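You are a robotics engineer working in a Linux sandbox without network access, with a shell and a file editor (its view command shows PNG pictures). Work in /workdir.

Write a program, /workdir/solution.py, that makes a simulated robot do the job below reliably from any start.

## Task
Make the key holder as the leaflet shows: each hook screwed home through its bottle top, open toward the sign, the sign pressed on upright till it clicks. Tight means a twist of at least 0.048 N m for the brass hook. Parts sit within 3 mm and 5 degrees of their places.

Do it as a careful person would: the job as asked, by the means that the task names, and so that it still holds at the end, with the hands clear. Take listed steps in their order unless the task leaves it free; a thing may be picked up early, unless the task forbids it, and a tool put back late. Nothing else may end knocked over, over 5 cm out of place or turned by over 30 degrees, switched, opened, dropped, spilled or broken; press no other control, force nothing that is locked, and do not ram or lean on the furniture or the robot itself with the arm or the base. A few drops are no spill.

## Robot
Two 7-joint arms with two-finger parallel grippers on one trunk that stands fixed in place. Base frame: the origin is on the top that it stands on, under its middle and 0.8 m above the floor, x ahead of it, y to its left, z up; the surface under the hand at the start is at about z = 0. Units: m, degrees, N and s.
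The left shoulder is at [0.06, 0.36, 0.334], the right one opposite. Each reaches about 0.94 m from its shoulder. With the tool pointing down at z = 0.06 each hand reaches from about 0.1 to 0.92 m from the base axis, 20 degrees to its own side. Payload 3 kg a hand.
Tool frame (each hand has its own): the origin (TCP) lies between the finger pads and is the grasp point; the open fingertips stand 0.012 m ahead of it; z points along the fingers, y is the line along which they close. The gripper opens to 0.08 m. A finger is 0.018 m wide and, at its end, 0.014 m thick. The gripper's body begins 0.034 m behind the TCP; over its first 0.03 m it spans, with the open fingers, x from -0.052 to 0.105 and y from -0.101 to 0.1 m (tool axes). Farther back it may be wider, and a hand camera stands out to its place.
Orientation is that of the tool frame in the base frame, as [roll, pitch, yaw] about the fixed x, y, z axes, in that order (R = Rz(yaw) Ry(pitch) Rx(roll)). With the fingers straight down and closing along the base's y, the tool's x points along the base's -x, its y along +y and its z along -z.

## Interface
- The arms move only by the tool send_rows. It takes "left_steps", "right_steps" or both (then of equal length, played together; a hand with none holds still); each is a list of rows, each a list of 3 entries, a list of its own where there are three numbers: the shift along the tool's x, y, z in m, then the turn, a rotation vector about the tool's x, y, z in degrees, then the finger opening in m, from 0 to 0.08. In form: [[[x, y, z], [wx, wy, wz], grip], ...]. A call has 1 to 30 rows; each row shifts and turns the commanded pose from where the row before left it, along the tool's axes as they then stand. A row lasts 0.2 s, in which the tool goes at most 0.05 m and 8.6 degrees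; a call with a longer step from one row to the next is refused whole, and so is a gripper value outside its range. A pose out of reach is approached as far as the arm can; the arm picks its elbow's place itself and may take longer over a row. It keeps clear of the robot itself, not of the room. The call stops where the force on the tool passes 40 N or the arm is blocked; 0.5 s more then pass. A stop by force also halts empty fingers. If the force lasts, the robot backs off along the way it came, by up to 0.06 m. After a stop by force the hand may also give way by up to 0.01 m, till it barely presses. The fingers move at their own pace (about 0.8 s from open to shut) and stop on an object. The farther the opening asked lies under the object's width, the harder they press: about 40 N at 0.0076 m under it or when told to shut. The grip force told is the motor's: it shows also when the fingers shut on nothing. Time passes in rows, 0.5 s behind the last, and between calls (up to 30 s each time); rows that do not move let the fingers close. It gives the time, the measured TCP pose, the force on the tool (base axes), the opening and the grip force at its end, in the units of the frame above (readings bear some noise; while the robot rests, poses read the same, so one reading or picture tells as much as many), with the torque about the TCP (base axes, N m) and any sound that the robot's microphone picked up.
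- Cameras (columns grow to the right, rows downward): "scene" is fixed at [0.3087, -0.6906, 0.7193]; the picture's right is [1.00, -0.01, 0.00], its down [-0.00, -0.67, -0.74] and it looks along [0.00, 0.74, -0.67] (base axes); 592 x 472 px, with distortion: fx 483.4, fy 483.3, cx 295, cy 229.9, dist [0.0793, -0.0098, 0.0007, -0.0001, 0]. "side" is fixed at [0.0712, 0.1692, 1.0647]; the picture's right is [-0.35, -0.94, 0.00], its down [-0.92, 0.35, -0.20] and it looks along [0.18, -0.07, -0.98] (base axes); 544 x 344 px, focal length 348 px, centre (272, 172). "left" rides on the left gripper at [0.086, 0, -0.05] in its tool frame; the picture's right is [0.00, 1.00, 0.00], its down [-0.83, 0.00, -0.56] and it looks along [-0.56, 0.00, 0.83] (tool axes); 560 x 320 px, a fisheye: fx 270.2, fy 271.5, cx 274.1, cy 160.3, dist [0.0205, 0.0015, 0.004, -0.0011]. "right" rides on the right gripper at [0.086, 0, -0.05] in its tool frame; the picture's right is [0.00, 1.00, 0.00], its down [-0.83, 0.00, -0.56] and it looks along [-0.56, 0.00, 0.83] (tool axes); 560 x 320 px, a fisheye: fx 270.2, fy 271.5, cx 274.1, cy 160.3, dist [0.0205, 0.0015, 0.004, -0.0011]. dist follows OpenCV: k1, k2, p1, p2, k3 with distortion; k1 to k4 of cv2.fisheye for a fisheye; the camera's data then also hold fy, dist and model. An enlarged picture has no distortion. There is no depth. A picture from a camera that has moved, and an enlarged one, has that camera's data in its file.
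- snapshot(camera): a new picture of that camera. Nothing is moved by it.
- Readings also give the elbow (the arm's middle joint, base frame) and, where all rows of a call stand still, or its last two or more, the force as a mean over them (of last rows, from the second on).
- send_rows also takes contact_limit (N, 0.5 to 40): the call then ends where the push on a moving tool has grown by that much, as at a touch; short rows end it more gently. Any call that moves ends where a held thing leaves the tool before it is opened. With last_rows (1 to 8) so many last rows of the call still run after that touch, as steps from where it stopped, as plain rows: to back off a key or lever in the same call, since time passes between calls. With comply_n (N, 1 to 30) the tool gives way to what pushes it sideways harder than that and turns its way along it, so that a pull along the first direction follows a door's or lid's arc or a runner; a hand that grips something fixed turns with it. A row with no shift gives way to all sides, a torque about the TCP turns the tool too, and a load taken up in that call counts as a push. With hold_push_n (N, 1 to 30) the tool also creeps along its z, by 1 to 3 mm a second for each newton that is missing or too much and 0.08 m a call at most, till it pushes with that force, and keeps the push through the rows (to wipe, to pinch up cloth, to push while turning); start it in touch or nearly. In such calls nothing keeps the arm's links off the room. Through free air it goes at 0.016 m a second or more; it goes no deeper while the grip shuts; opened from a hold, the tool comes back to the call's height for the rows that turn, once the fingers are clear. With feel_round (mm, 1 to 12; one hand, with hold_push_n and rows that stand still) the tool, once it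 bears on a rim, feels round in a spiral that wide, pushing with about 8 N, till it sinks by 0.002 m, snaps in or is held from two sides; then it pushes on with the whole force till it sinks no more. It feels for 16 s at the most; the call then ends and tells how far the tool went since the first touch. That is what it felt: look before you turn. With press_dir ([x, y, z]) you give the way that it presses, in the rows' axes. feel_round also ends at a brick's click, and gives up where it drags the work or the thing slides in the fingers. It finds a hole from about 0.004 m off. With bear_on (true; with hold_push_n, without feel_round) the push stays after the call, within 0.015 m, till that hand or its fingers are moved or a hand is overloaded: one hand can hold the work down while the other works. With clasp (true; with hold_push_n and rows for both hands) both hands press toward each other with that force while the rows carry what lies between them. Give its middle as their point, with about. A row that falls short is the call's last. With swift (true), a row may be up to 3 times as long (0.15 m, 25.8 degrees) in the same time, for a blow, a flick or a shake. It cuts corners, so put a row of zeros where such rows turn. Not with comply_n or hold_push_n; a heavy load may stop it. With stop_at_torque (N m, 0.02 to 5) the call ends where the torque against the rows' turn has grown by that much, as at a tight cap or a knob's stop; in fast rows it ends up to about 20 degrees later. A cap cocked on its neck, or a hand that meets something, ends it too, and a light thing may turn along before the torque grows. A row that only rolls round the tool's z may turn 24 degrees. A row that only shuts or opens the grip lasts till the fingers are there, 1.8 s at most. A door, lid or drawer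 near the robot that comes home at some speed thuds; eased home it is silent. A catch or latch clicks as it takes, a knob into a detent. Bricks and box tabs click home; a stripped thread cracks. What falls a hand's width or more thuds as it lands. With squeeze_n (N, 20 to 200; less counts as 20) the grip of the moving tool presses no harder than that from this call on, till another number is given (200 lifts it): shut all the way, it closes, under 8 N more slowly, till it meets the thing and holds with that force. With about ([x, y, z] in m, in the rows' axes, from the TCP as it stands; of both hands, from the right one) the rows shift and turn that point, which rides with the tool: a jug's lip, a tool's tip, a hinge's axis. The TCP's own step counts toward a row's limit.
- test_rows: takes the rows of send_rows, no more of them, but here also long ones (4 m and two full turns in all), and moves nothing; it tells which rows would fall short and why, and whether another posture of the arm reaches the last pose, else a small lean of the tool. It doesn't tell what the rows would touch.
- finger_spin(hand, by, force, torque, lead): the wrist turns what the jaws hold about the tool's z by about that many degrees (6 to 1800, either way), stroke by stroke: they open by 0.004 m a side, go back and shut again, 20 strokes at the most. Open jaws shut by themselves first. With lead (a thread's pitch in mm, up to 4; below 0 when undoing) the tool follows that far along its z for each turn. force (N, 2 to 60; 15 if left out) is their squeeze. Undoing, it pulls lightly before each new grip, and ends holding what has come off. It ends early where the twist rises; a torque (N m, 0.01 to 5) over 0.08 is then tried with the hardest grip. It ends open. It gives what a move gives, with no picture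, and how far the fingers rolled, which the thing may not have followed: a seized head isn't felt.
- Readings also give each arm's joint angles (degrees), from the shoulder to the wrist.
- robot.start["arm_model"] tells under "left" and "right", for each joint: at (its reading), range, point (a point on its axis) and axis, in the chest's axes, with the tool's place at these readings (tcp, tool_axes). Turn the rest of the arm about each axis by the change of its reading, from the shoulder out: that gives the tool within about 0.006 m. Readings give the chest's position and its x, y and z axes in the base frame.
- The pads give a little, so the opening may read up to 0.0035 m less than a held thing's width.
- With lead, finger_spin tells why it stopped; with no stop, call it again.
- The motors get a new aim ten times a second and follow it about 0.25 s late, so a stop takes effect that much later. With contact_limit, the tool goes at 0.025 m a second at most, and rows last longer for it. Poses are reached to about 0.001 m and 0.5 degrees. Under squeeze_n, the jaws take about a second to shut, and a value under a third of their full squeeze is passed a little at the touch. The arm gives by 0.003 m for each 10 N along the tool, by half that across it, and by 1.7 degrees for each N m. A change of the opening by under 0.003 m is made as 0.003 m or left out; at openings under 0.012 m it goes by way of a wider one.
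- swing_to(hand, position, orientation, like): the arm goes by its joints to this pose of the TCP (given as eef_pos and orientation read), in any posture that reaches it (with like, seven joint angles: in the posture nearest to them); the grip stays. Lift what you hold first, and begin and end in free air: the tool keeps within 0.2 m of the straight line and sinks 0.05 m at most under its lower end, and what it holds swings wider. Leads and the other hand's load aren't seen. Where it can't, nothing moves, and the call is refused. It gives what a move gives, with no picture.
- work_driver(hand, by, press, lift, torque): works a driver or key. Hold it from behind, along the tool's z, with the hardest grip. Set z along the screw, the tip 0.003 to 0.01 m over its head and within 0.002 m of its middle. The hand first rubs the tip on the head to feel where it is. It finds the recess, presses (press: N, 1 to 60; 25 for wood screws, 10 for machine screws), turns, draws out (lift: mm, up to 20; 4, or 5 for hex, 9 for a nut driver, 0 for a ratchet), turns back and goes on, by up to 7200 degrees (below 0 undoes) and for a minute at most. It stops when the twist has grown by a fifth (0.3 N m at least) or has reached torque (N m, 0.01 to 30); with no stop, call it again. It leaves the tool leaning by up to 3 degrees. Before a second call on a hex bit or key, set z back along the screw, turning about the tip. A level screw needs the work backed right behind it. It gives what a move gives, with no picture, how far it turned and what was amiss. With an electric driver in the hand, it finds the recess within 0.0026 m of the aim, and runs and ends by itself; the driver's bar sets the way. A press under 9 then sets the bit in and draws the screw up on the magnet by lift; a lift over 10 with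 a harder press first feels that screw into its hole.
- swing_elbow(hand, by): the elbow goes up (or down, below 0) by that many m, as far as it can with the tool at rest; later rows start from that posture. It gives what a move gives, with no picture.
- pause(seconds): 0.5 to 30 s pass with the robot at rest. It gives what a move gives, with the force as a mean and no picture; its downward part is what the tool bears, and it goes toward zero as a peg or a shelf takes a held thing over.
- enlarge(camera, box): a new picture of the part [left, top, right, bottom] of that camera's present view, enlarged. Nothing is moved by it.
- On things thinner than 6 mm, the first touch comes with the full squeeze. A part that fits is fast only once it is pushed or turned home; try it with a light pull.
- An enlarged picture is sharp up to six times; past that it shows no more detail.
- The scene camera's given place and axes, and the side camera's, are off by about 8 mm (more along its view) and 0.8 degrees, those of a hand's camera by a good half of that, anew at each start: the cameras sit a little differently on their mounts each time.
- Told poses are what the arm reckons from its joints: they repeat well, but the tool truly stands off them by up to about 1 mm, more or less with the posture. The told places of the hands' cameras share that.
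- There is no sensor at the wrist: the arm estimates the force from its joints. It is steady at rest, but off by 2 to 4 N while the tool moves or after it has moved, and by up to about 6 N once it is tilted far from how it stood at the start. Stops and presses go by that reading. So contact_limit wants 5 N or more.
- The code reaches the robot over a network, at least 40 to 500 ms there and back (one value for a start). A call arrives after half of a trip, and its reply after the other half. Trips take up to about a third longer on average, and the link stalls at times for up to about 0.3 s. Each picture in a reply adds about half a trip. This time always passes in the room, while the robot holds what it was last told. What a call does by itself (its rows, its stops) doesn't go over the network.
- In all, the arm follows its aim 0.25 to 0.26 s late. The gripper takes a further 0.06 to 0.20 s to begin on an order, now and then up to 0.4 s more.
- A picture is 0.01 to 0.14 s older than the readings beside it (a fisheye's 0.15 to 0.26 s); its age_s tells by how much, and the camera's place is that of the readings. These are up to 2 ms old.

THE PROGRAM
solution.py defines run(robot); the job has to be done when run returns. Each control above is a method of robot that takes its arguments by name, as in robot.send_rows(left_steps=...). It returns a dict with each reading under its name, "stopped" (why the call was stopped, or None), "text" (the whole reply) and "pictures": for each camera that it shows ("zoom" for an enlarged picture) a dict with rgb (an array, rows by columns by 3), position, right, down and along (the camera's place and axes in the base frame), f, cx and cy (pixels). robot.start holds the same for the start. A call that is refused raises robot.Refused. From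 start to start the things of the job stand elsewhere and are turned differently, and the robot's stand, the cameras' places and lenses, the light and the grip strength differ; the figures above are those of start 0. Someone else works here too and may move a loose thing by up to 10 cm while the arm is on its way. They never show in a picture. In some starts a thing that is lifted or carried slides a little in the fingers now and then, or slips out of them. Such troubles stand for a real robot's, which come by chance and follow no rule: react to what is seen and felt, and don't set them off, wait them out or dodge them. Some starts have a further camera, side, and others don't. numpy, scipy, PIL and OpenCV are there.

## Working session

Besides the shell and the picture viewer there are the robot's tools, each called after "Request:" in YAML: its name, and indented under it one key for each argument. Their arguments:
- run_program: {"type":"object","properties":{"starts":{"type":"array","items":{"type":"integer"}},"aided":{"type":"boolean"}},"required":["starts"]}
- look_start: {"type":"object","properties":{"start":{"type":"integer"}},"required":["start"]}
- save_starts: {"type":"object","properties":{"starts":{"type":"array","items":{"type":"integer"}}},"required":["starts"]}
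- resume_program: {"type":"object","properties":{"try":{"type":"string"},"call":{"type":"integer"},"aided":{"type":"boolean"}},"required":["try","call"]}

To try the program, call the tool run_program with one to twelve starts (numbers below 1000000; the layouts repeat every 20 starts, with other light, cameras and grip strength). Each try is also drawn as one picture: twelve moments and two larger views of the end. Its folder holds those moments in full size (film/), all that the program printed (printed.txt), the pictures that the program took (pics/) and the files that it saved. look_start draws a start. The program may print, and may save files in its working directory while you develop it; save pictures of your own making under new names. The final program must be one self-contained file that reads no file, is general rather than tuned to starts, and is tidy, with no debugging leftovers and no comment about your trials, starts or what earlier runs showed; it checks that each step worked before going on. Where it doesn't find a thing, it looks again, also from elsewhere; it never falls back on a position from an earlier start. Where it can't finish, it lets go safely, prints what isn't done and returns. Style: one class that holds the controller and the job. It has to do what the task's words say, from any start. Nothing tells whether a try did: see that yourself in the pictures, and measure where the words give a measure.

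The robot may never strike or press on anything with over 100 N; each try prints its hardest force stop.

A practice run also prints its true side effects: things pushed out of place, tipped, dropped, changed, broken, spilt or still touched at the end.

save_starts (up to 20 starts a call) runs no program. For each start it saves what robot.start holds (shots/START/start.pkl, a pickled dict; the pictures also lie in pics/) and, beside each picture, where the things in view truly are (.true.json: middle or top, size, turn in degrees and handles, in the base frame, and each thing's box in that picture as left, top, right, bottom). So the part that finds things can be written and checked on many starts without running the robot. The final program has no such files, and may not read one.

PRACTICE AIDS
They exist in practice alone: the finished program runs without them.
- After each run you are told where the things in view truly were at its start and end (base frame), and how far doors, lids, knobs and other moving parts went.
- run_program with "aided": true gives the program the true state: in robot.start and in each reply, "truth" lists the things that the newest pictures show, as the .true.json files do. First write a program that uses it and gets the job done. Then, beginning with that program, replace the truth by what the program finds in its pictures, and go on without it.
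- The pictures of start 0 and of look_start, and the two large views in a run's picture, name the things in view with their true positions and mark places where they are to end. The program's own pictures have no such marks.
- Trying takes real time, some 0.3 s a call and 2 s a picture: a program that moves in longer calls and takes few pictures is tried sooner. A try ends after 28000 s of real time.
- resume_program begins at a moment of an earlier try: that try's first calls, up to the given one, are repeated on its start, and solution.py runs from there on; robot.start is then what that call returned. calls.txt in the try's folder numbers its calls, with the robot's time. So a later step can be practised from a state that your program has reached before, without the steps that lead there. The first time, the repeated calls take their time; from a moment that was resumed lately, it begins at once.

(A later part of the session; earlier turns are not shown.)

Request:
run_program:
  starts: [116,111,112,110,108,102,113,118,119,103,115,105]

```text
start 116: the program ran to its end; ended at 1298 s after 489 calls; force stops 0; side effects: none; picture: runs/039_start116/film.png
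truly, at the start (base frame, m): drilled red top middle [0.434, 0.368, 0.012], turned -177.0 degrees; drilled orange top middle [0.187, 0.043, 0.015], turned 81.0 degrees; drilled yellow top middle [0.202, 0.1, 0.015], turned 160.0 degrees; drilled green top middle [0.196, 0.365, 0.013], turned -147.0 degrees; drilled blue top middle [0.261, 0.316, 0.015], turned 46.0 degrees; brass hook middle [0.425, 0.16, 0.061], turned -90.0 degrees; brass hook middle [0.425, 0.085, 0.061], turned -90.0 degrees; brass hook middle [0.425, 0.01, 0.061], turned -90.0 degrees; brass hook middle [0.425, -0.065, 0.061], turned -90.0 degrees; brass hook middle [0.425, -0.14, 0.061], turned -90.0 degrees; white sign middle [0.323, -0.292, 0.016], turned -151.0 degrees; key holder leaflet middle [0.688, 0.096, 0.133], turned -75.0 degrees; key holder board middle [0.33, 0.01, 0.017], turned -90.0 degrees; silver top board middle [0.36, 0.645, 0.024], turned -88.0 degrees; teal plaque middle [0.295, 0.01, 0.022], turned -90.0 degrees; cordless screwdriver middle [0.488, -0.507, 0.13], turned -28.0 degrees
truly, at the end (base frame, m): drilled red top middle [0.274, 0.159, 0.029], turned -116.0 degrees; drilled orange top middle [0.274, 0.084, 0.029], turned 65.0 degrees; drilled yellow top middle [0.273, 0.009, 0.029], turned 146.0 degrees; drilled green top middle [0.272, -0.065, 0.029], turned -129.0 degrees; drilled blue top middle [0.271, -0.14, 0.029], turned 19.0 degrees; brass hook middle [0.274, 0.159, 0.063], turned -90.0 degrees; brass hook middle [0.273, 0.084, 0.063], turned -90.0 degrees; brass hook middle [0.273, 0.009, 0.063], turned -91.0 degrees; brass hook middle [0.272, -0.066, 0.063], turned -91.0 degrees; brass hook middle [0.272, -0.141, 0.063], turned -90.0 degrees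; white sign middle [0.327, 0.009, 0.034], turned -90.0 degrees; bit holder middle [0.57, -0.551, 0.189], turned to 0.0 degrees (shut 0.0, open 360.0); direction switch middle [0.483, -0.509, 0.16], slid to 0.0 (shut 0.0, open 0.008); cordless screwdriver middle [0.488, -0.507, 0.13], turned -28.0 degrees; silver top board middle [0.36, 0.645, 0.024], turned -88.0 degrees; battery pack middle [0.487, -0.507, 0.03], turned -28.0 degrees
truly, parts that move: direction switch slides from 0 (shut) to 8 (open) mm: 0 at the start, 0 to 0 on the way, 0 at the end; bit holder turns from 0 (shut) to 360 (open) degrees: 0 at the start, 0 to 0 on the way, 0 at the end; screwdriver trigger slides from 0 (shut) to 8 (open) mm: -0 at the start, -0 to -0 on the way, -0 at the end
The key holder is made.

start 111: the program ran to its end; ended at 1124 s after 507 calls; force stops 0; side effects: none; picture: runs/039_start111/film.png
truly, at the start (base frame, m): drilled red top middle [0.308, 0.219, 0.015], turned -88.0 degrees; drilled orange top middle [0.397, 0.212, 0.015], turned -74.0 degrees; drilled yellow top middle [0.284, 0.319, 0.011], turned -94.0 degrees; drilled green top middle [0.462, 0.276, 0.015], turned -148.0 degrees; drilled blue top middle [0.339, 0.27, 0.015], turned -134.0 degrees; brass hook middle [0.425, 0.11, 0.061], turned -90.0 degrees; brass hook middle [0.425, 0.035, 0.061], turned -90.0 degrees; brass hook middle [0.425, -0.04, 0.061], turned -90.0 degrees; brass hook middle [0.425, -0.115, 0.061], turned -90.0 degrees; brass hook middle [0.425, -0.19, 0.061], turned -90.0 degrees; white sign middle [0.209, -0.084, 0.016], turned -89.0 degrees; key holder leaflet middle [0.651, 0.139, 0.133], turned -98.0 degrees; key holder board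 middle [0.33, -0.04, 0.017], turned -90.0 degrees; silver top board middle [0.36, 0.595, 0.024], turned -88.0 degrees; teal plaque middle [0.295, -0.04, 0.022], turned -90.0 degrees
truly, at the end (base frame, m): drilled red top middle [0.275, 0.112, 0.029], turned -88.0 degrees; drilled orange top middle [0.274, 0.037, 0.029], turned -75.0 degrees; drilled yellow top middle [0.274, -0.039, 0.029], turned -146.0 degrees; drilled green top middle [0.274, -0.113, 0.029], turned 152.0 degrees; drilled blue top middle [0.274, -0.189, 0.029], turned -180.0 degrees; brass hook middle [0.274, 0.111, 0.063], turned -90.0 degrees; brass hook middle [0.274, 0.036, 0.063], turned -90.0 degrees; brass hook middle [0.274, -0.039, 0.063], turned -90.0 degrees; brass hook middle [0.274, -0.114, 0.063], turned -91.0 degrees; brass hook middle [0.274, -0.189, 0.063], turned -91.0 degrees; white sign middle [0.328, -0.039, 0.034], turned -90.0 degrees; direction switch middle [0.483, -0.559, 0.16], slid to 0.0 (shut 0.0, open 0.008); bit holder middle [0.57, -0.601, 0.189], turned to 0.0 degrees (shut 0.0, open 360.0); cordless screwdriver middle [0.488, -0.557, 0.13], turned -28.0 degrees; screwdriver trigger middle [0.498, -0.562, 0.14], slid to -0.0 (shut 0.0, open 0.008); silver top board middle [0.36, 0.595, 0.024], turned -88.0 degrees
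truly, parts that move: orange spray button slides from 0 (shut) to 3 (open) mm: -0 at the start, -0 to -0 on the way, -0 at the end; screwdriver trigger slides from 0 (shut) to 8 (open) mm: -0 at the start, -0 to -0 on the way, -0 at the end; direction switch slides from 0 (shut) to 8 (open) mm: 0 at the start, 0 to 0 on the way, 0 at the end; bit holder turns from 0 (shut) to 360 (open) degrees: 0 at the start, 0 to 0 on the way, 0 at the end
The key holder is made.

start 112: the program ran to its end; ended at 1281 s after 562 calls; force stops 0; side effects: none; picture: runs/039_start112/film.png
truly, at the start (base frame, m): drilled red top middle [0.178, 0.154, 0.012], turned 173.0 degrees; drilled orange top middle [0.18, 0.317, 0.013], turned 6.0 degrees; drilled yellow top middle [0.424, 0.321, 0.015], turned 55.0 degrees; drilled green top middle [0.398, 0.243, 0.015], turned 60.0 degrees; drilled blue top middle [0.241, 0.33, 0.015], turned 132.0 degrees; brass hook middle [0.425, 0.16, 0.061], turned -90.0 degrees; brass hook middle [0.425, 0.085, 0.061], turned -90.0 degrees; brass hook middle [0.425, 0.01, 0.061], turned -90.0 degrees; brass hook middle [0.425, -0.065, 0.061], turned -90.0 degrees; brass hook middle [0.425, -0.14, 0.061], turned -90.0 degrees; white sign middle [0.3, -0.349, 0.013], turned -179.0 degrees; key holder leaflet middle [0.614, 0.116, 0.133], turned -90.0 degrees; key holder board middle [0.33, 0.01, 0.017], turned -90.0 degrees; teal plaque middle [0.295, 0.01, 0.022], turned -90.0 degrees
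truly, at the end (base frame, m): drilled red top middle [0.274, 0.159, 0.029], turned 145.0 degrees; drilled orange top middle [0.274, 0.085, 0.029], turned -99.0 degrees; drilled yellow top middle [0.273, 0.01, 0.029], turned 11.0 degrees; drilled green top middle [0.273, -0.065, 0.029], turned 13.0 degrees; drilled blue top middle [0.272, -0.14, 0.029], turned 108.0 degrees; brass hook middle [0.274, 0.16, 0.063], turned -90.0 degrees; brass hook middle [0.274, 0.085, 0.063], turned -90.0 degrees; brass hook middle [0.273, 0.01, 0.063], turned -90.0 degrees; brass hook middle [0.273, -0.065, 0.063], turned -90.0 degrees; brass hook middle [0.272, -0.14, 0.063], turned -90.0 degrees; white sign middle [0.327, 0.009, 0.034], turned -90.0 degrees; bit holder middle [0.57, -0.551, 0.189], turned to 0.0 degrees (shut 0.0, open 360.0); direction switch middle [0.483, -0.509, 0.16], slid to 0.0 (shut 0.0, open 0.008); cordless screwdriver middle [0.488, -0.507, 0.13], turned -28.0 degrees; silver top board middle [0.36, 0.645, 0.024], turned -88.0 degrees; battery pack middle [0.487, -0.507, 0.03], turned -28.0 degrees
truly, parts that move: bit holder turns from 0 (shut) to 360 (open) degrees: 0 at the start, 0 to 0 on the way, 0 at the end; direction switch slides from 0 (shut) to 8 (open) mm: 0 at the start, 0 to 0 on the way, 0 at the end; screwdriver trigger slides from 0 (shut) to 8 (open) mm: -0 at the start, -0 to -0 on the way, -0 at the end
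The key holder is made.

start 110: the program ran to its end; ended at 1069 s after 495 calls; force stops 0; side effects: none; picture: runs/039_start110/film.png
truly, at the start (base frame, m): drilled red top middle [0.341, 0.252, 0.015], turned -13.0 degrees; drilled orange top middle [0.178, 0.269, 0.012], turned -21.0 degrees; drilled yellow top middle [0.291, 0.347, 0.015], turned 123.0 degrees; drilled green top middle [0.207, 0.326, 0.015], turned 36.0 degrees; drilled blue top middle [0.48, 0.346, 0.013], turned -145.0 degrees; brass hook middle [0.425, 0.16, 0.061], turned -90.0 degrees; brass hook middle [0.425, 0.085, 0.061], turned -90.0 degrees; brass hook middle [0.425, 0.01, 0.061], turned -90.0 degrees; brass hook middle [0.425, -0.065, 0.061], turned -90.0 degrees; brass hook middle [0.425, -0.14, 0.061], turned -90.0 degrees; white sign middle [0.257, -0.33, 0.016], turned 22.0 degrees; silver top board middle [0.36, 0.645, 0.024], turned -88.0 degrees; key holder leaflet middle [0.691, 0.184, 0.133], turned -80.0 degrees; wooden hanger middle [0.668, 0.649, 0.006], turned -88.0 degrees; orange spray button middle [0.77, -0.47, 0.19], slid to -0.0 (shut 0.0, open 0.003); hanger hook middle [0.784, 0.652, 0.006], turned -88.0 degrees
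truly, at the end (base frame, m): drilled red top middle [0.274, 0.159, 0.029], turned -14.0 degrees; drilled orange top middle [0.274, 0.084, 0.029], turned 87.0 degrees; drilled yellow top middle [0.273, 0.009, 0.029], turned 108.0 degrees; drilled green top middle [0.272, -0.066, 0.029], turned 7.0 degrees; drilled blue top middle [0.272, -0.141, 0.029], turned 149.0 degrees; brass hook middle [0.274, 0.159, 0.063], turned -90.0 degrees; brass hook middle [0.274, 0.084, 0.063], turned -90.0 degrees; brass hook middle [0.273, 0.009, 0.063], turned -90.0 degrees; brass hook middle [0.273, -0.066, 0.063], turned -90.0 degrees; brass hook middle [0.272, -0.141, 0.063], turned -90.0 degrees; white sign middle [0.327, 0.009, 0.034], turned -90.0 degrees; bit holder middle [0.57, -0.551, 0.189], turned to 0.0 degrees (shut 0.0, open 360.0); direction switch middle [0.483, -0.509, 0.16], slid to 0.0 (shut 0.0, open 0.008); cordless screwdriver middle [0.488, -0.507, 0.13], turned -28.0 degrees; silver top board middle [0.36, 0.645, 0.024], turned -88.0 degrees; battery pack middle [0.487, -0.507, 0.03], turned -28.0 degrees
truly, parts that move: orange spray button slides from 0 (shut) to 3 (open) mm: -0 at the start, -0 to -0 on the way, -0 at the end; direction switch slides from 0 (shut) to 8 (open) mm: 0 at the start, 0 to 0 on the way, 0 at the end; screwdriver trigger slides from 0 (shut) to 8 (open) mm: -0 at the start, -0 to -0 on the way, -0 at the end; bit holder turns from 0 (shut) to 360 (open) degrees: 0 at the start, 0 to 0 on the way, 0 at the end
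A step went wrong: a pose was out of reach
The key holder is made.

start 108: the program ran to its end; ended at 1165 s after 512 calls; force stops 0; side effects: none; picture: runs/039_start108/film.png
truly, at the start (base frame, m): drilled red top middle [0.386, 0.192, 0.015], turned 47.0 degrees; drilled orange top middle [0.379, 0.107, 0.015], turned -7.0 degrees; drilled yellow top middle [0.189, 0.252, 0.015], turned 40.0 degrees; drilled green top middle [0.215, 0.158, 0.015], turned 168.0 degrees; drilled blue top middle [0.326, 0.254, 0.015], turned -11.0 degrees; brass hook middle [0.425, 0.06, 0.061], turned -90.0 degrees; brass hook middle [0.425, -0.015, 0.061], turned -90.0 degrees; brass hook middle [0.425, -0.09, 0.061], turned -90.0 degrees; brass hook middle [0.425, -0.165, 0.061], turned -90.0 degrees; brass hook middle [0.425, -0.24, 0.061], turned -90.0 degrees; white sign middle [0.3, -0.405, 0.016], turned 76.0 degrees; key holder leaflet middle [0.688, 0.014, 0.133], turned -98.0 degrees; key holder board middle [0.33, -0.09, 0.017], turned -90.0 degrees; teal plaque middle [0.295, -0.09, 0.022], turned -90.0 degrees; cordless screwdriver middle [0.488, -0.607, 0.13], turned -28.0 degrees; silver top board middle [0.36, 0.545, 0.024], turned -89.0 degrees
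truly, at the end (base frame, m): drilled red top middle [0.275, 0.061, 0.029], turned 48.0 degrees; drilled orange top middle [0.275, -0.014, 0.029], turned 5.0 degrees; drilled yellow top middle [0.275, -0.089, 0.029], turned -95.0 degrees; drilled green top middle [0.275, -0.163, 0.029], turned 48.0 degrees; drilled blue top middle [0.275, -0.238, 0.029], turned -57.0 degrees; brass hook middle [0.274, 0.062, 0.063], turned -91.0 degrees; brass hook middle [0.274, -0.013, 0.063], turned -90.0 degrees; brass hook middle [0.274, -0.088, 0.063], turned -90.0 degrees; brass hook middle [0.274, -0.163, 0.063], turned -91.0 degrees; brass hook middle [0.274, -0.238, 0.063], turned -90.0 degrees; white sign middle [0.328, -0.088, 0.034], turned -90.0 degrees; cordless screwdriver middle [0.488, -0.607, 0.13], turned -28.0 degrees; bit holder middle [0.57, -0.651, 0.189], turned to 0.0 degrees (shut 0.0, open 360.0); battery pack middle [0.487, -0.607, 0.03], turned -28.0 degrees; silver top board middle [0.36, 0.545, 0.024], turned -89.0 degrees; orange spray button middle [0.77, -0.57, 0.19], slid to -0.0 (shut 0.0, open 0.003)
truly, parts that move: orange spray button slides from 0 (shut) to 3 (open) mm: -0 at the start, -0 to -0 on the way, -0 at the end; screwdriver trigger slides from 0 (shut) to 8 (open) mm: -0 at the start, -0 to -0 on the way, -0 at the end; direction switch slides from 0 (shut) to 8 (open) mm: 0 at the start, 0 to 0 on the way, 0 at the end; bit holder turns from 0 (shut) to 360 (open) degrees: 0 at the start, 0 to 0 on the way, 0 at the end
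A step went wrong: a pose was out of reach
A step went wrong: a pose was out of reach
The key holder is made.

start 102: the program ran to its end; ended at 1153 s after 499 calls; force stops 0; side effects: none; picture: runs/039_start102/film.png
truly, at the start (base frame, m): drilled red top middle [0.402, 0.191, 0.015], turned 16.0 degrees; drilled orange top middle [0.394, 0.267, 0.012], turned -159.0 degrees; drilled yellow top middle [0.423, 0.137, 0.015], turned -144.0 degrees; drilled green top middle [0.218, 0.183, 0.015], turned -127.0 degrees; drilled blue top middle [0.203, 0.266, 0.012], turned 41.0 degrees; brass hook middle [0.425, 0.06, 0.061], turned -90.0 degrees; brass hook middle [0.425, -0.015, 0.061], turned -90.0 degrees; brass hook middle [0.425, -0.09, 0.061], turned -90.0 degrees; brass hook middle [0.425, -0.165, 0.061], turned -90.0 degrees; brass hook middle [0.425, -0.24, 0.061], turned -90.0 degrees; white sign middle [0.366, -0.368, 0.016], turned -56.0 degrees; key holder leaflet middle [0.705, -0.025, 0.133], turned -96.0 degrees; key holder board middle [0.33, -0.09, 0.017], turned -90.0 degrees; cordless screwdriver middle [0.488, -0.607, 0.13], turned -28.0 degrees; direction switch middle [0.483, -0.609, 0.16], slid to 0.0 (shut 0.0, open 0.008); teal plaque middle [0.295, -0.09, 0.022], turned -90.0 degrees
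truly, at the end (base frame, m): drilled red top middle [0.274, 0.06, 0.029], turned 16.0 degrees; drilled orange top middle [0.274, -0.015, 0.029], turned 129.0 degrees; drilled yellow top middle [0.273, -0.089, 0.029], turned 170.0 degrees; drilled green top middle [0.273, -0.165, 0.029], turned 156.0 degrees; drilled blue top middle [0.272, -0.239, 0.029], turned -13.0 degrees; brass hook middle [0.274, 0.061, 0.063], turned -91.0 degrees; brass hook middle [0.273, -0.014, 0.063], turned -90.0 degrees; brass hook middle [0.273, -0.089, 0.063], turned -90.0 degrees; brass hook middle [0.272, -0.164, 0.063], turned -90.0 degrees; brass hook middle [0.272, -0.239, 0.063], turned -90.0 degrees; white sign middle [0.327, -0.09, 0.034], turned -90.0 degrees; cordless screwdriver middle [0.488, -0.607, 0.13], turned -28.0 degrees; bit holder middle [0.57, -0.651, 0.189], turned to 0.0 degrees (shut 0.0, open 360.0); battery pack middle [0.487, -0.607, 0.03], turned -28.0 degrees; silver top board middle [0.36, 0.545, 0.024], turned -88.0 degrees; orange spray button middle [0.77, -0.57, 0.19], slid to -0.0 (shut 0.0, open 0.003)
truly, parts that move: direction switch slides from 0 (shut) to 8 (open) mm: 0 at the start, 0 to 0 on the way, 0 at the end; bit holder turns from 0 (shut) to 360 (open) degrees: 0 at the start, 0 to 0 on the way, 0 at the end; screwdriver trigger slides from 0 (shut) to 8 (open) mm: -0 at the start, -0 to -0 on the way, -0 at the end; orange spray button slides from 0 (shut) to 3 (open) mm: -0 at the start, -0 to -0 on the way, -0 at the end
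A step went wrong: stopped in row 12 (right hand): the arm was blocked (arm near the robot's body); the commanded pose is now the measured one
The key holder is made.

start 113: the program ran to its end; ended at 1239 s after 558 calls; force stops 0; side effects: none; picture: runs/039_start113/film.png
truly, at the start (base frame, m): drilled red top middle [0.357, 0.252, 0.015], turned 108.0 degrees; drilled orange top middle [0.178, 0.084, 0.012], turned -140.0 degrees; drilled yellow top middle [0.403, 0.364, 0.014], turned -172.0 degrees; drilled green top middle [0.413, 0.221, 0.015], turned 169.0 degrees; drilled blue top middle [0.255, 0.318, 0.015], turned 41.0 degrees; brass hook middle [0.425, 0.16, 0.061], turned -90.0 degrees; brass hook middle [0.425, 0.085, 0.061], turned -90.0 degrees; brass hook middle [0.425, 0.01, 0.061], turned -90.0 degrees; brass hook middle [0.425, -0.065, 0.061], turned -90.0 degrees; brass hook middle [0.425, -0.14, 0.061], turned -90.0 degrees; white sign middle [0.383, -0.29, 0.016], turned -90.0 degrees; key holder leaflet middle [0.671, 0.141, 0.133], turned -84.0 degrees; silver top board middle [0.36, 0.645, 0.024], turned -88.0 degrees; key holder board middle [0.33, 0.01, 0.017], turned -90.0 degrees; wooden hanger middle [0.668, 0.649, 0.006], turned -88.0 degrees; teal plaque middle [0.295, 0.01, 0.022], turned -90.0 degrees
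truly, at the end (base frame, m): drilled red top middle [0.273, 0.159, 0.029], turned 103.0 degrees; drilled orange top middle [0.273, 0.083, 0.029], turned -160.0 degrees; drilled yellow top middle [0.273, 0.009, 0.029], turned 115.0 degrees; drilled green top middle [0.272, -0.067, 0.029], turned 124.0 degrees; drilled blue top middle [0.271, -0.142, 0.029], turned 11.0 degrees; brass hook middle [0.274, 0.159, 0.063], turned -91.0 degrees; brass hook middle [0.273, 0.084, 0.063], turned -91.0 degrees; brass hook middle [0.273, 0.009, 0.063], turned -91.0 degrees; brass hook middle [0.272, -0.066, 0.063], turned -91.0 degrees; brass hook middle [0.272, -0.141, 0.063], turned -91.0 degrees; white sign middle [0.327, 0.009, 0.034], turned -90.0 degrees; bit holder middle [0.57, -0.551, 0.189], turned to 0.0 degrees (shut 0.0, open 360.0); direction switch middle [0.483, -0.509, 0.16], slid to 0.0 (shut 0.0, open 0.008); cordless screwdriver middle [0.488, -0.507, 0.13], turned -28.0 degrees; silver top board middle [0.36, 0.645, 0.024], turned -88.0 degrees; battery pack middle [0.487, -0.507, 0.03], turned -28.0 degrees
truly, parts that move: bit holder turns from 0 (shut) to 360 (open) degrees: 0 at the start, 0 to 0 on the way, 0 at the end; direction switch slides from 0 (shut) to 8 (open) mm: 0 at the start, 0 to 0 on the way, 0 at the end; screwdriver trigger slides from 0 (shut) to 8 (open) mm: -0 at the start, -0 to -0 on the way, -0 at the end
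The key holder is made.

start 118: the program ran to its end; ended at 1287 s after 508 calls; force stops 0; side effects: none; picture: runs/039_start118/film.png
truly, at the start (base frame, m): drilled red top middle [0.445, 0.391, 0.015], turned -171.0 degrees; drilled orange top middle [0.193, 0.386, 0.015], turned -62.0 degrees; drilled yellow top middle [0.413, 0.315, 0.015], turned -90.0 degrees; drilled green top middle [0.332, 0.356, 0.015], turned 98.0 degrees; drilled blue top middle [0.18, 0.194, 0.013], turned 151.0 degrees; brass hook middle [0.425, 0.21, 0.061], turned -90.0 degrees; brass hook middle [0.425, 0.135, 0.061], turned -90.0 degrees; brass hook middle [0.425, 0.06, 0.061], turned -90.0 degrees; brass hook middle [0.425, -0.015, 0.061], turned -90.0 degrees; brass hook middle [0.425, -0.09, 0.061], turned -90.0 degrees; white sign middle [0.323, -0.186, 0.016], turned 165.0 degrees; key holder leaflet middle [0.71, 0.142, 0.133], turned -71.0 degrees; key holder board middle [0.33, 0.06, 0.017], turned -90.0 degrees; orange spray button middle [0.77, -0.42, 0.19], slid to -0.0 (shut 0.0, open 0.003); silver top board middle [0.36, 0.695, 0.024], turned -89.0 degrees; teal plaque middle [0.295, 0.06, 0.022], turned -90.0 degrees
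truly, at the end (base frame, m): drilled red top middle [0.274, 0.209, 0.029], turned -172.0 degrees; drilled orange top middle [0.274, 0.134, 0.029], turned -79.0 degrees; drilled yellow top middle [0.273, 0.059, 0.029], turned -90.0 degrees; drilled green top middle [0.272, -0.016, 0.029], turned 80.0 degrees; drilled blue top middle [0.272, -0.091, 0.029], turned -115.0 degrees; brass hook middle [0.274, 0.209, 0.063], turned -91.0 degrees; brass hook middle [0.273, 0.134, 0.063], turned -90.0 degrees; brass hook middle [0.273, 0.059, 0.063], turned -90.0 degrees; brass hook middle [0.272, -0.016, 0.063], turned -90.0 degrees; brass hook middle [0.272, -0.091, 0.063], turned -90.0 degrees; white sign middle [0.327, 0.059, 0.034], turned -90.0 degrees; bit holder middle [0.57, -0.501, 0.189], turned to 0.0 degrees (shut 0.0, open 360.0); direction switch middle [0.483, -0.459, 0.16], slid to 0.0 (shut 0.0, open 0.008); cordless screwdriver middle [0.488, -0.457, 0.13], turned -28.0 degrees; screwdriver trigger middle [0.498, -0.462, 0.14], slid to -0.0 (shut 0.0, open 0.008); sponge middle [0.475, -0.65, 0.016]
truly, parts that move: orange spray button slides from 0 (shut) to 3 (open) mm: -0 at the start, -0 to -0 on the way, -0 at the end; bit holder turns from 0 (shut) to 360 (open) degrees: 0 at the start, 0 to 0 on the way, 0 at the end; screwdriver trigger slides from 0 (shut) to 8 (open) mm: -0 at the start, -0 to -0 on the way, -0 at the end; direction switch slides from 0 (shut) to 8 (open) mm: 0 at the start, 0 to 0 on the way, 0 at the end
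The key holder is made.

start 119: the program ran to its end; ended at 598 s after 339 calls; force stops 0; side effects: none; picture: runs/039_start119/film.png
truly, at the start (base frame, m): drilled red top middle [0.41, 0.415, 0.013], turned -41.0 degrees; drilled orange top middle [0.199, 0.183, 0.015], turned 46.0 degrees; drilled yellow top middle [0.201, 0.298, 0.015], turned -39.0 degrees; drilled green top middle [0.259, 0.415, 0.013], turned 8.0 degrees; drilled blue top middle [0.357, 0.418, 0.012], turned 87.0 degrees; brass hook middle [0.425, 0.21, 0.061], turned -90.0 degrees; brass hook middle [0.425, 0.135, 0.061], turned -90.0 degrees; brass hook middle [0.425, 0.06, 0.061], turned -90.0 degrees; brass hook middle [0.425, -0.015, 0.061], turned -90.0 degrees; brass hook middle [0.425, -0.09, 0.061], turned -90.0 degrees; white sign middle [0.253, -0.192, 0.016], turned 149.0 degrees; key holder leaflet middle [0.694, 0.189, 0.133], turned -88.0 degrees; silver top board middle [0.36, 0.695, 0.024], turned -88.0 degrees; key holder board middle [0.33, 0.06, 0.017], turned -90.0 degrees; teal plaque middle [0.295, 0.06, 0.022], turned -90.0 degrees; wooden hanger middle [0.668, 0.699, 0.006], turned -88.0 degrees
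truly, at the end (base frame, m): drilled red top middle [0.273, 0.211, 0.029], turned -123.0 degrees; drilled orange top middle [0.273, 0.135, 0.029], turned 31.0 degrees; drilled yellow top middle [0.273, 0.061, 0.029], turned -39.0 degrees; drilled green top middle [0.192, 0.482, 0.006], turned -12.0 degrees; drilled blue top middle [0.273, -0.089, 0.029], turned -18.0 degrees; brass hook middle [0.425, 0.21, 0.061], turned -90.0 degrees; brass hook middle [0.425, 0.135, 0.061], turned -90.0 degrees; brass hook middle [0.425, 0.06, 0.061], turned -90.0 degrees; brass hook middle [0.425, -0.015, 0.061], turned -90.0 degrees; brass hook middle [0.425, -0.09, 0.061], turned -90.0 degrees; white sign middle [0.253, -0.192, 0.016], turned 149.0 degrees; bit holder middle [0.57, -0.501, 0.189], turned to 0.0 degrees (shut 0.0, open 360.0); direction switch middle [0.483, -0.459, 0.16], slid to 0.0 (shut 0.0, open 0.008); cordless screwdriver middle [0.488, -0.457, 0.13], turned -28.0 degrees; screwdriver trigger middle [0.498, -0.462, 0.14], slid to -0.0 (shut 0.0, open 0.008); sponge middle [0.475, -0.65, 0.016]
truly, parts that move: orange spray button slides from 0 (shut) to 3 (open) mm: -0 at the start, -0 to -0 on the way, -0 at the end; direction switch slides from 0 (shut) to 8 (open) mm: 0 at the start, 0 to 0 on the way, 0 at the end; screwdriver trigger slides from 0 (shut) to 8 (open) mm: -0 at the start, -0 to -0 on the way, -0 at the end; bit holder turns from 0 (shut) to 360 (open) degrees: 0 at the start, 0 to 0 on the way, 0 at the end
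A step went wrong: the green top doesn't show clearly
A step went wrong: the green top doesn't show clearly
A step went wrong: the green top doesn't show clearly
A step went wrong: the green top doesn't show clearly
A step went wrong: the green top doesn't show clearly
A step went wrong: the green top doesn't show clearly
A step went wrong: the green top doesn't show clearly
A step went wrong: the green top doesn't show clearly
A step went wrong: the green top doesn't show clearly
A step went wrong: the green top doesn't show clearly
A step went wrong: the green top doesn't show clearly
A step went wrong: the green top doesn't show clearly
Not done: the green top is not in place; the sign is not in place; the red hook is not in place; the orange hook is not in place; the yellow hook is not in place; the green hook is not in place; the blue hook is not in place.

start 103: the program ran to its end; ended at 1074 s after 499 calls; force stops 0; side effects: none; picture: runs/039_start103/film.png
truly, at the start (base frame, m): drilled red top middle [0.302, 0.266, 0.012], turned -35.0 degrees; drilled orange top middle [0.187, -0.034, 0.015], turned -23.0 degrees; drilled yellow top middle [0.201, 0.029, 0.015], turned 44.0 degrees; drilled green top middle [0.37, 0.142, 0.015], turned 95.0 degrees; drilled blue top middle [0.179, 0.213, 0.012], turned 37.0 degrees; brass hook middle [0.425, 0.06, 0.061], turned -90.0 degrees; brass hook middle [0.425, -0.015, 0.061], turned -90.0 degrees; brass hook middle [0.425, -0.09, 0.061], turned -90.0 degrees; brass hook middle [0.425, -0.165, 0.061], turned -90.0 degrees; brass hook middle [0.425, -0.24, 0.061], turned -90.0 degrees; white sign middle [0.398, -0.364, 0.016], turned -125.0 degrees; key holder leaflet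 middle [0.648, 0.057, 0.133], turned -94.0 degrees; key holder board middle [0.33, -0.09, 0.017], turned -90.0 degrees; teal plaque middle [0.295, -0.09, 0.022], turned -90.0 degrees; cordless screwdriver middle [0.488, -0.607, 0.13], turned -28.0 degrees; direction switch middle [0.483, -0.609, 0.16], slid to 0.0 (shut 0.0, open 0.008)
truly, at the end (base frame, m): drilled red top middle [0.275, 0.06, 0.029], turned -37.0 degrees; drilled orange top middle [0.275, -0.015, 0.029], turned -38.0 degrees; drilled yellow top middle [0.275, -0.09, 0.029], turned 29.0 degrees; drilled green top middle [0.274, -0.165, 0.029], turned 65.0 degrees; drilled blue top middle [0.275, -0.24, 0.029], turned 160.0 degrees; brass hook middle [0.274, 0.059, 0.063], turned -90.0 degrees; brass hook middle [0.274, -0.016, 0.063], turned -90.0 degrees; brass hook middle [0.274, -0.091, 0.063], turned -90.0 degrees; brass hook middle [0.274, -0.166, 0.063], turned -90.0 degrees; brass hook middle [0.274, -0.241, 0.063], turned -90.0 degrees; white sign middle [0.328, -0.09, 0.034], turned -90.0 degrees; cordless screwdriver middle [0.488, -0.607, 0.13], turned -28.0 degrees; bit holder middle [0.57, -0.651, 0.189], turned to 0.0 degrees (shut 0.0, open 360.0); battery pack middle [0.487, -0.607, 0.03], turned -28.0 degrees; silver top board middle [0.36, 0.545, 0.024], turned -88.0 degrees; orange spray button middle [0.77, -0.57, 0.19], slid to -0.0 (shut 0.0, open 0.003)
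truly, parts that move: direction switch slides from 0 (shut) to 8 (open) mm: 0 at the start, 0 to 0 on the way, 0 at the end; bit holder turns from 0 (shut) to 360 (open) degrees: 0 at the start, 0 to 0 on the way, 0 at the end; screwdriver trigger slides from 0 (shut) to 8 (open) mm: -0 at the start, -0 to -0 on the way, -0 at the end; orange spray button slides from 0 (shut) to 3 (open) mm: -0 at the start, -0 to -0 on the way, -0 at the end
The key holder is made.

start 115: the program ran to its end; ended at 1087 s after 498 calls; force stops 0; side effects: none; picture: runs/039_start115/film.png
truly, at the start (base frame, m): drilled red top middle [0.428, 0.294, 0.015], turned 165.0 degrees; drilled orange top middle [0.414, 0.365, 0.013], turned -7.0 degrees; drilled yellow top middle [0.379, 0.27, 0.015], turned -105.0 degrees; drilled green top middle [0.196, 0.304, 0.015], turned -136.0 degrees; drilled blue top middle [0.18, 0.202, 0.013], turned 73.0 degrees; brass hook middle [0.425, 0.16, 0.061], turned -90.0 degrees; brass hook middle [0.425, 0.085, 0.061], turned -90.0 degrees; brass hook middle [0.425, 0.01, 0.061], turned -90.0 degrees; brass hook middle [0.425, -0.065, 0.061], turned -90.0 degrees; brass hook middle [0.425, -0.14, 0.061], turned -90.0 degrees; white sign middle [0.278, -0.307, 0.016], turned 65.0 degrees; orange spray button middle [0.77, -0.47, 0.19], slid to -0.0 (shut 0.0, open 0.003); silver top board middle [0.36, 0.645, 0.024], turned -89.0 degrees; cordless screwdriver middle [0.488, -0.507, 0.13], turned -28.0 degrees; direction switch middle [0.483, -0.509, 0.16], slid to 0.0 (shut 0.0, open 0.008); wooden hanger middle [0.668, 0.649, 0.006], turned -88.0 degrees
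truly, at the end (base frame, m): drilled red top middle [0.274, 0.158, 0.029], turned 165.0 degrees; drilled orange top middle [0.274, 0.083, 0.029], turned -69.0 degrees; drilled yellow top middle [0.274, 0.009, 0.029], turned -150.0 degrees; drilled green top middle [0.273, -0.067, 0.029], turned -150.0 degrees; drilled blue top middle [0.272, -0.141, 0.029], turned 42.0 degrees; brass hook middle [0.274, 0.159, 0.063], turned -90.0 degrees; brass hook middle [0.274, 0.084, 0.063], turned -90.0 degrees; brass hook middle [0.273, 0.009, 0.063], turned -90.0 degrees; brass hook middle [0.273, -0.066, 0.063], turned -91.0 degrees; brass hook middle [0.273, -0.141, 0.063], turned -91.0 degrees; white sign middle [0.327, 0.008, 0.034], turned -90.0 degrees; bit holder middle [0.57, -0.551, 0.189], turned to 0.0 degrees (shut 0.0, open 360.0); direction switch middle [0.483, -0.509, 0.16], slid to 0.0 (shut 0.0, open 0.008); cordless screwdriver middle [0.488, -0.507, 0.13], turned -28.0 degrees; silver top board middle [0.36, 0.645, 0.024], turned -89.0 degrees; battery pack middle [0.487, -0.507, 0.03], turned -28.0 degrees
truly, parts that move: orange spray button slides from 0 (shut) to 3 (open) mm: -0 at the start, -0 to -0 on the way, -0 at the end; direction switch slides from 0 (shut) to 8 (open) mm: 0 at the start, 0 to 0 on the way, 0 at the end; screwdriver trigger slides from 0 (shut) to 8 (open) mm: -0 at the start, -0 to -0 on the way, -0 at the end; bit holder turns from 0 (shut) to 360 (open) degrees: 0 at the start, 0 to 0 on the way, 0 at the end
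The key holder is made.

start 105: the program ran to its end; ended at 1144 s after 538 calls; force stops 1, the hardest at 76 N; side effects: none; picture: runs/039_start105/film.png
truly, at the start (base frame, m): drilled red top middle [0.393, 0.346, 0.015], turned -170.0 degrees; drilled orange top middle [0.213, 0.315, 0.015], turned -127.0 degrees; drilled yellow top middle [0.254, 0.247, 0.015], turned -104.0 degrees; drilled green top middle [0.18, 0.108, 0.013], turned 39.0 degrees; drilled blue top middle [0.28, 0.365, 0.013], turned 168.0 degrees; brass hook middle [0.425, 0.16, 0.061], turned -90.0 degrees; brass hook middle [0.425, 0.085, 0.061], turned -90.0 degrees; brass hook middle [0.425, 0.01, 0.061], turned -90.0 degrees; brass hook middle [0.425, -0.065, 0.061], turned -90.0 degrees; brass hook middle [0.425, -0.14, 0.061], turned -90.0 degrees; white sign middle [0.359, -0.29, 0.016], turned -79.0 degrees; key holder leaflet middle [0.688, 0.127, 0.133], turned -90.0 degrees; silver top board middle [0.36, 0.645, 0.024], turned -89.0 degrees; wooden hanger middle [0.668, 0.649, 0.006], turned -88.0 degrees; key holder board middle [0.33, 0.01, 0.017], turned -90.0 degrees; orange spray button middle [0.77, -0.47, 0.19], slid to -0.0 (shut 0.0, open 0.003)
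truly, at the end (base frame, m): drilled red top middle [0.275, 0.16, 0.029], turned -171.0 degrees; drilled orange top middle [0.274, 0.085, 0.029], turned -142.0 degrees; drilled yellow top middle [0.273, 0.01, 0.029], turned -125.0 degrees; drilled green top middle [0.273, -0.065, 0.029], turned 3.0 degrees; drilled blue top middle [0.272, -0.14, 0.029], turned 58.0 degrees; brass hook middle [0.274, 0.16, 0.063], turned -90.0 degrees; brass hook middle [0.274, 0.085, 0.063], turned -90.0 degrees; brass hook middle [0.273, 0.01, 0.063], turned -90.0 degrees; brass hook middle [0.272, -0.065, 0.063], turned -90.0 degrees; brass hook middle [0.272, -0.14, 0.063], turned -90.0 degrees; white sign middle [0.327, 0.009, 0.034], turned -90.0 degrees; bit holder middle [0.57, -0.551, 0.189], turned to 0.0 degrees (shut 0.0, open 360.0); direction switch middle [0.483, -0.509, 0.16], slid to 0.0 (shut 0.0, open 0.008); cordless screwdriver middle [0.488, -0.507, 0.13], turned -28.0 degrees; screwdriver trigger middle [0.498, -0.512, 0.14], slid to -0.0 (shut 0.0, open 0.008); silver top board middle [0.36, 0.645, 0.024], turned -89.0 degrees
truly, parts that move: orange spray button slides from 0 (shut) to 3 (open) mm: -0 at the start, -0 to -0 on the way, -0 at the end; bit holder turns from 0 (shut) to 360 (open) degrees: 0 at the start, 0 to 0 on the way, 0 at the end; direction switch slides from 0 (shut) to 8 (open) mm: 0 at the start, 0 to 0 on the way, 0 at the end; screwdriver trigger slides from 0 (shut) to 8 (open) mm: -0 at the start, -0 to -0 on the way, -0 at the end
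A step went wrong: stopped in row 1 (right hand): the force on the tool passed its limit at 76 N (the readings are from after the stop); the commanded pose is now the measured one
The key holder is made.
```

```bash
cd /workdir; ls runs/039_start105 runs/039_start119; grep -n -i "stop\|force" runs/039_start105/calls.txt | head -20; head -5 runs/039_start105/calls.txt; cat runs/039_start105/printed.txt
```

```text
runs/039_start105:
calls.txt
film
film.png
pics
printed.txt
solution.py

runs/039_start119:
calls.txt
film
film.png
pics
printed.txt
solution.py
1 1.0 s send_rows
2 2.8 s send_rows
3 3.6 s send_rows
4 7.4 s send_rows
5 11.0 s send_rows
A step went wrong: stopped in row 1 (right hand): the force on the tool passed its limit at 76 N (the readings are from after the stop); the commanded pose is now the measured one
The key holder is made.
```

View /workdir/runs/039_start119/film.png

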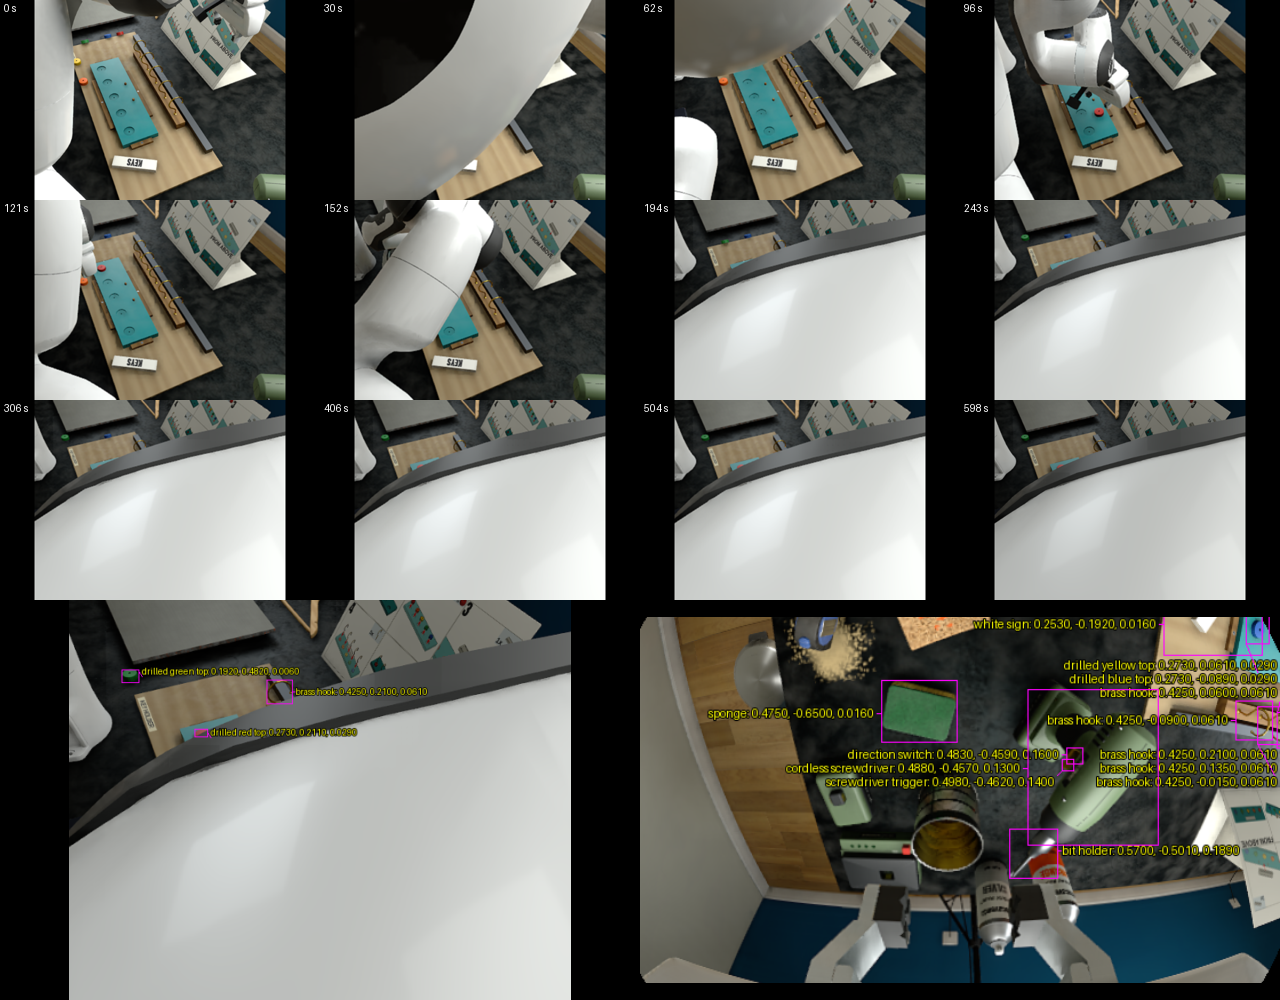

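```bash
cd /workdir && ls runs/039_start119/pics | grep png | tr '\n' ' ' | cut -c1-2500; echo; awk '$2>185 && $2<300' runs/039_start119/calls.txt | tr '\n' ';'; cat tmp/m.sh
```

```text
000_left.png 000_right.png 000_scene.png 000_side.png 007_left.png 010_left.png 012_left.png 015_left.png 017_left.png 021_right.png 024_right.png 026_right.png 029_right.png 031_right.png 036_left.png 037_zoom.png 058_right.png 059_zoom.png 070_zoom.png 078_right.png 079_zoom.png 082_right.png 083_zoom.png 095_zoom.png 102_right.png 103_zoom.png 107_right.png 108_zoom.png 127_right.png 128_zoom.png 140_zoom.png 146_right.png 147_zoom.png 152_left.png 153_zoom.png 156_left.png 159_left.png 161_left.png 163_left.png 166_left.png 168_left.png 170_left.png 173_left.png 175_left.png 177_left.png 180_left.png 182_left.png 184_left.png 187_left.png 189_left.png 191_left.png 193_left.png 196_left.png 198_left.png 200_left.png 202_left.png 205_left.png 207_left.png 209_left.png 211_left.png 214_left.png 216_left.png 218_left.png 220_left.png 222_left.png 225_left.png 228_left.png 229_zoom.png 240_zoom.png 246_left.png 247_zoom.png 249_left.png 252_left.png 254_left.png 256_left.png 258_left.png 260_left.png 263_left.png 265_left.png 267_left.png 269_left.png 271_left.png 273_left.png 276_left.png 278_left.png 280_left.png 282_left.png 284_left.png 286_left.png 289_left.png 291_left.png 293_left.png 295_left.png 297_left.png 299_left.png 302_left.png 304_left.png 306_left.png 308_left.png 310_left.png 312_left.png 314_left.png 317_left.png 319_left.png 321_left.png 323_left.png 325_left.png 327_left.png 329_left.png 332_left.png 334_left.png 336_left.png 338_left.png 340_left.png 342_left.png 344_left.png 346_left.png 349_left.png 351_left.png 353_left.png 355_left.png 357_left.png 359_left.png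 361_left.png 363_left.png 366_left.png 368_left.png 370_left.png 372_left.png 374_left.png 376_left.png 378_left.png 380_left.png 383_left.png 

119 185.1 s send_rows;120 186.1 s send_rows;121 187.4 s send_rows;122 187.5 s snapshot;123 187.8 s enlarge;124 194.5 s send_rows;125 194.6 s test_rows;126 198.2 s send_rows;127 198.2 s snapshot;128 198.6 s enlarge;129 198.9 s test_rows;130 201.9 s send_rows;131 202.0 s snapshot;132 205.3 s send_rows;133 205.3 s snapshot;134 209.4 s send_rows;135 209.5 s snapshot;136 213.7 s send_rows;137 213.7 s snapshot;138 217.9 s send_rows;139 218.0 s snapshot;140 222.4 s send_rows;141 222.4 s snapshot;142 226.6 s send_rows;143 226.7 s snapshot;144 230.7 s send_rows;145 230.8 s snapshot;146 235.0 s send_rows;147 235.1 s snapshot;148 239.0 s send_rows;149 239.1 s snapshot;150 243.2 s send_rows;151 243.2 s snapshot;152 247.5 s send_rows;153 247.6 s snapshot;154 251.7 s send_rows;155 251.8 s snapshot;156 256.0 s send_rows;157 256.1 s snapshot;158 260.5 s send_rows;159 260.6 s snapshot;160 264.9 s send_rows;161 265.0 s snapshot;162 269.4 s send_rows;163 269.4 s snapshot;164 273.8 s send_rows;165 273.8 s snapshot;166 277.8 s send_rows;167 277.9 s snapshot;168 282.3 s send_rows;169 282.4 s snapshot;170 286.6 s send_rows;171 286.6 s snapshot;172 290.7 s send_rows;173 290.7 s snapshot;174 294.6 s send_rows;175 294.6 s snapshot;176 298.7 s send_rows;177 298.7 s snapshot;#!/bin/bash
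# usage: m.sh dir cols width names...
D=$1; C=$2; W=$3; shift 3
python3 - "$D" "$C" "$W" "$@" <<'P'
import sys,cv2,numpy as np,glob
D,C,W=sys.argv[1],int(sys.argv[2]),int(sys.argv[3]); ims=[]
for n in sys.argv[4:]:
  for f in sorted(glob.glob(f'{D}/{n}.png')):
    i=cv2.imread(f)
    if 'scene' not in f and 'film' not in f and '_side' not in f and 'dbg' not in f: i=i[::-1,::-1].copy()
    if W: i=cv2.resize(i,(W,int(i.shape[0]*W/i.shape[1])),interpolation=cv2.INTER_AREA)
    cv2.putText(i,f.split('/')[-1][:-4] if '*' not in D else f.split('/')[1][4:],(4,16),0,0.55,(255,0,255),2); ims.append(i)
H=max(i.shape[0] for i in ims); Wd=max(i.shape[1] for i in ims); R=(len(ims)+C-1)//C
M=np.zeros((R*H,C*Wd,3),np.uint8)
for k,i in enumerate(ims): M[k//C*H:k//C*H+i.shape[0],k%C*Wd:k%C*Wd+i.shape[1]]=i
cv2.imwrite('/workdir/tmp/a.png',M)
P
```

```bash
cd /workdir && bash tmp/m.sh runs/039_start119/pics 3 460 152_left 153_zoom 156_left 159_left 161_left 163_left 166_left 168_left 170_left
```

```text
(no output)
```

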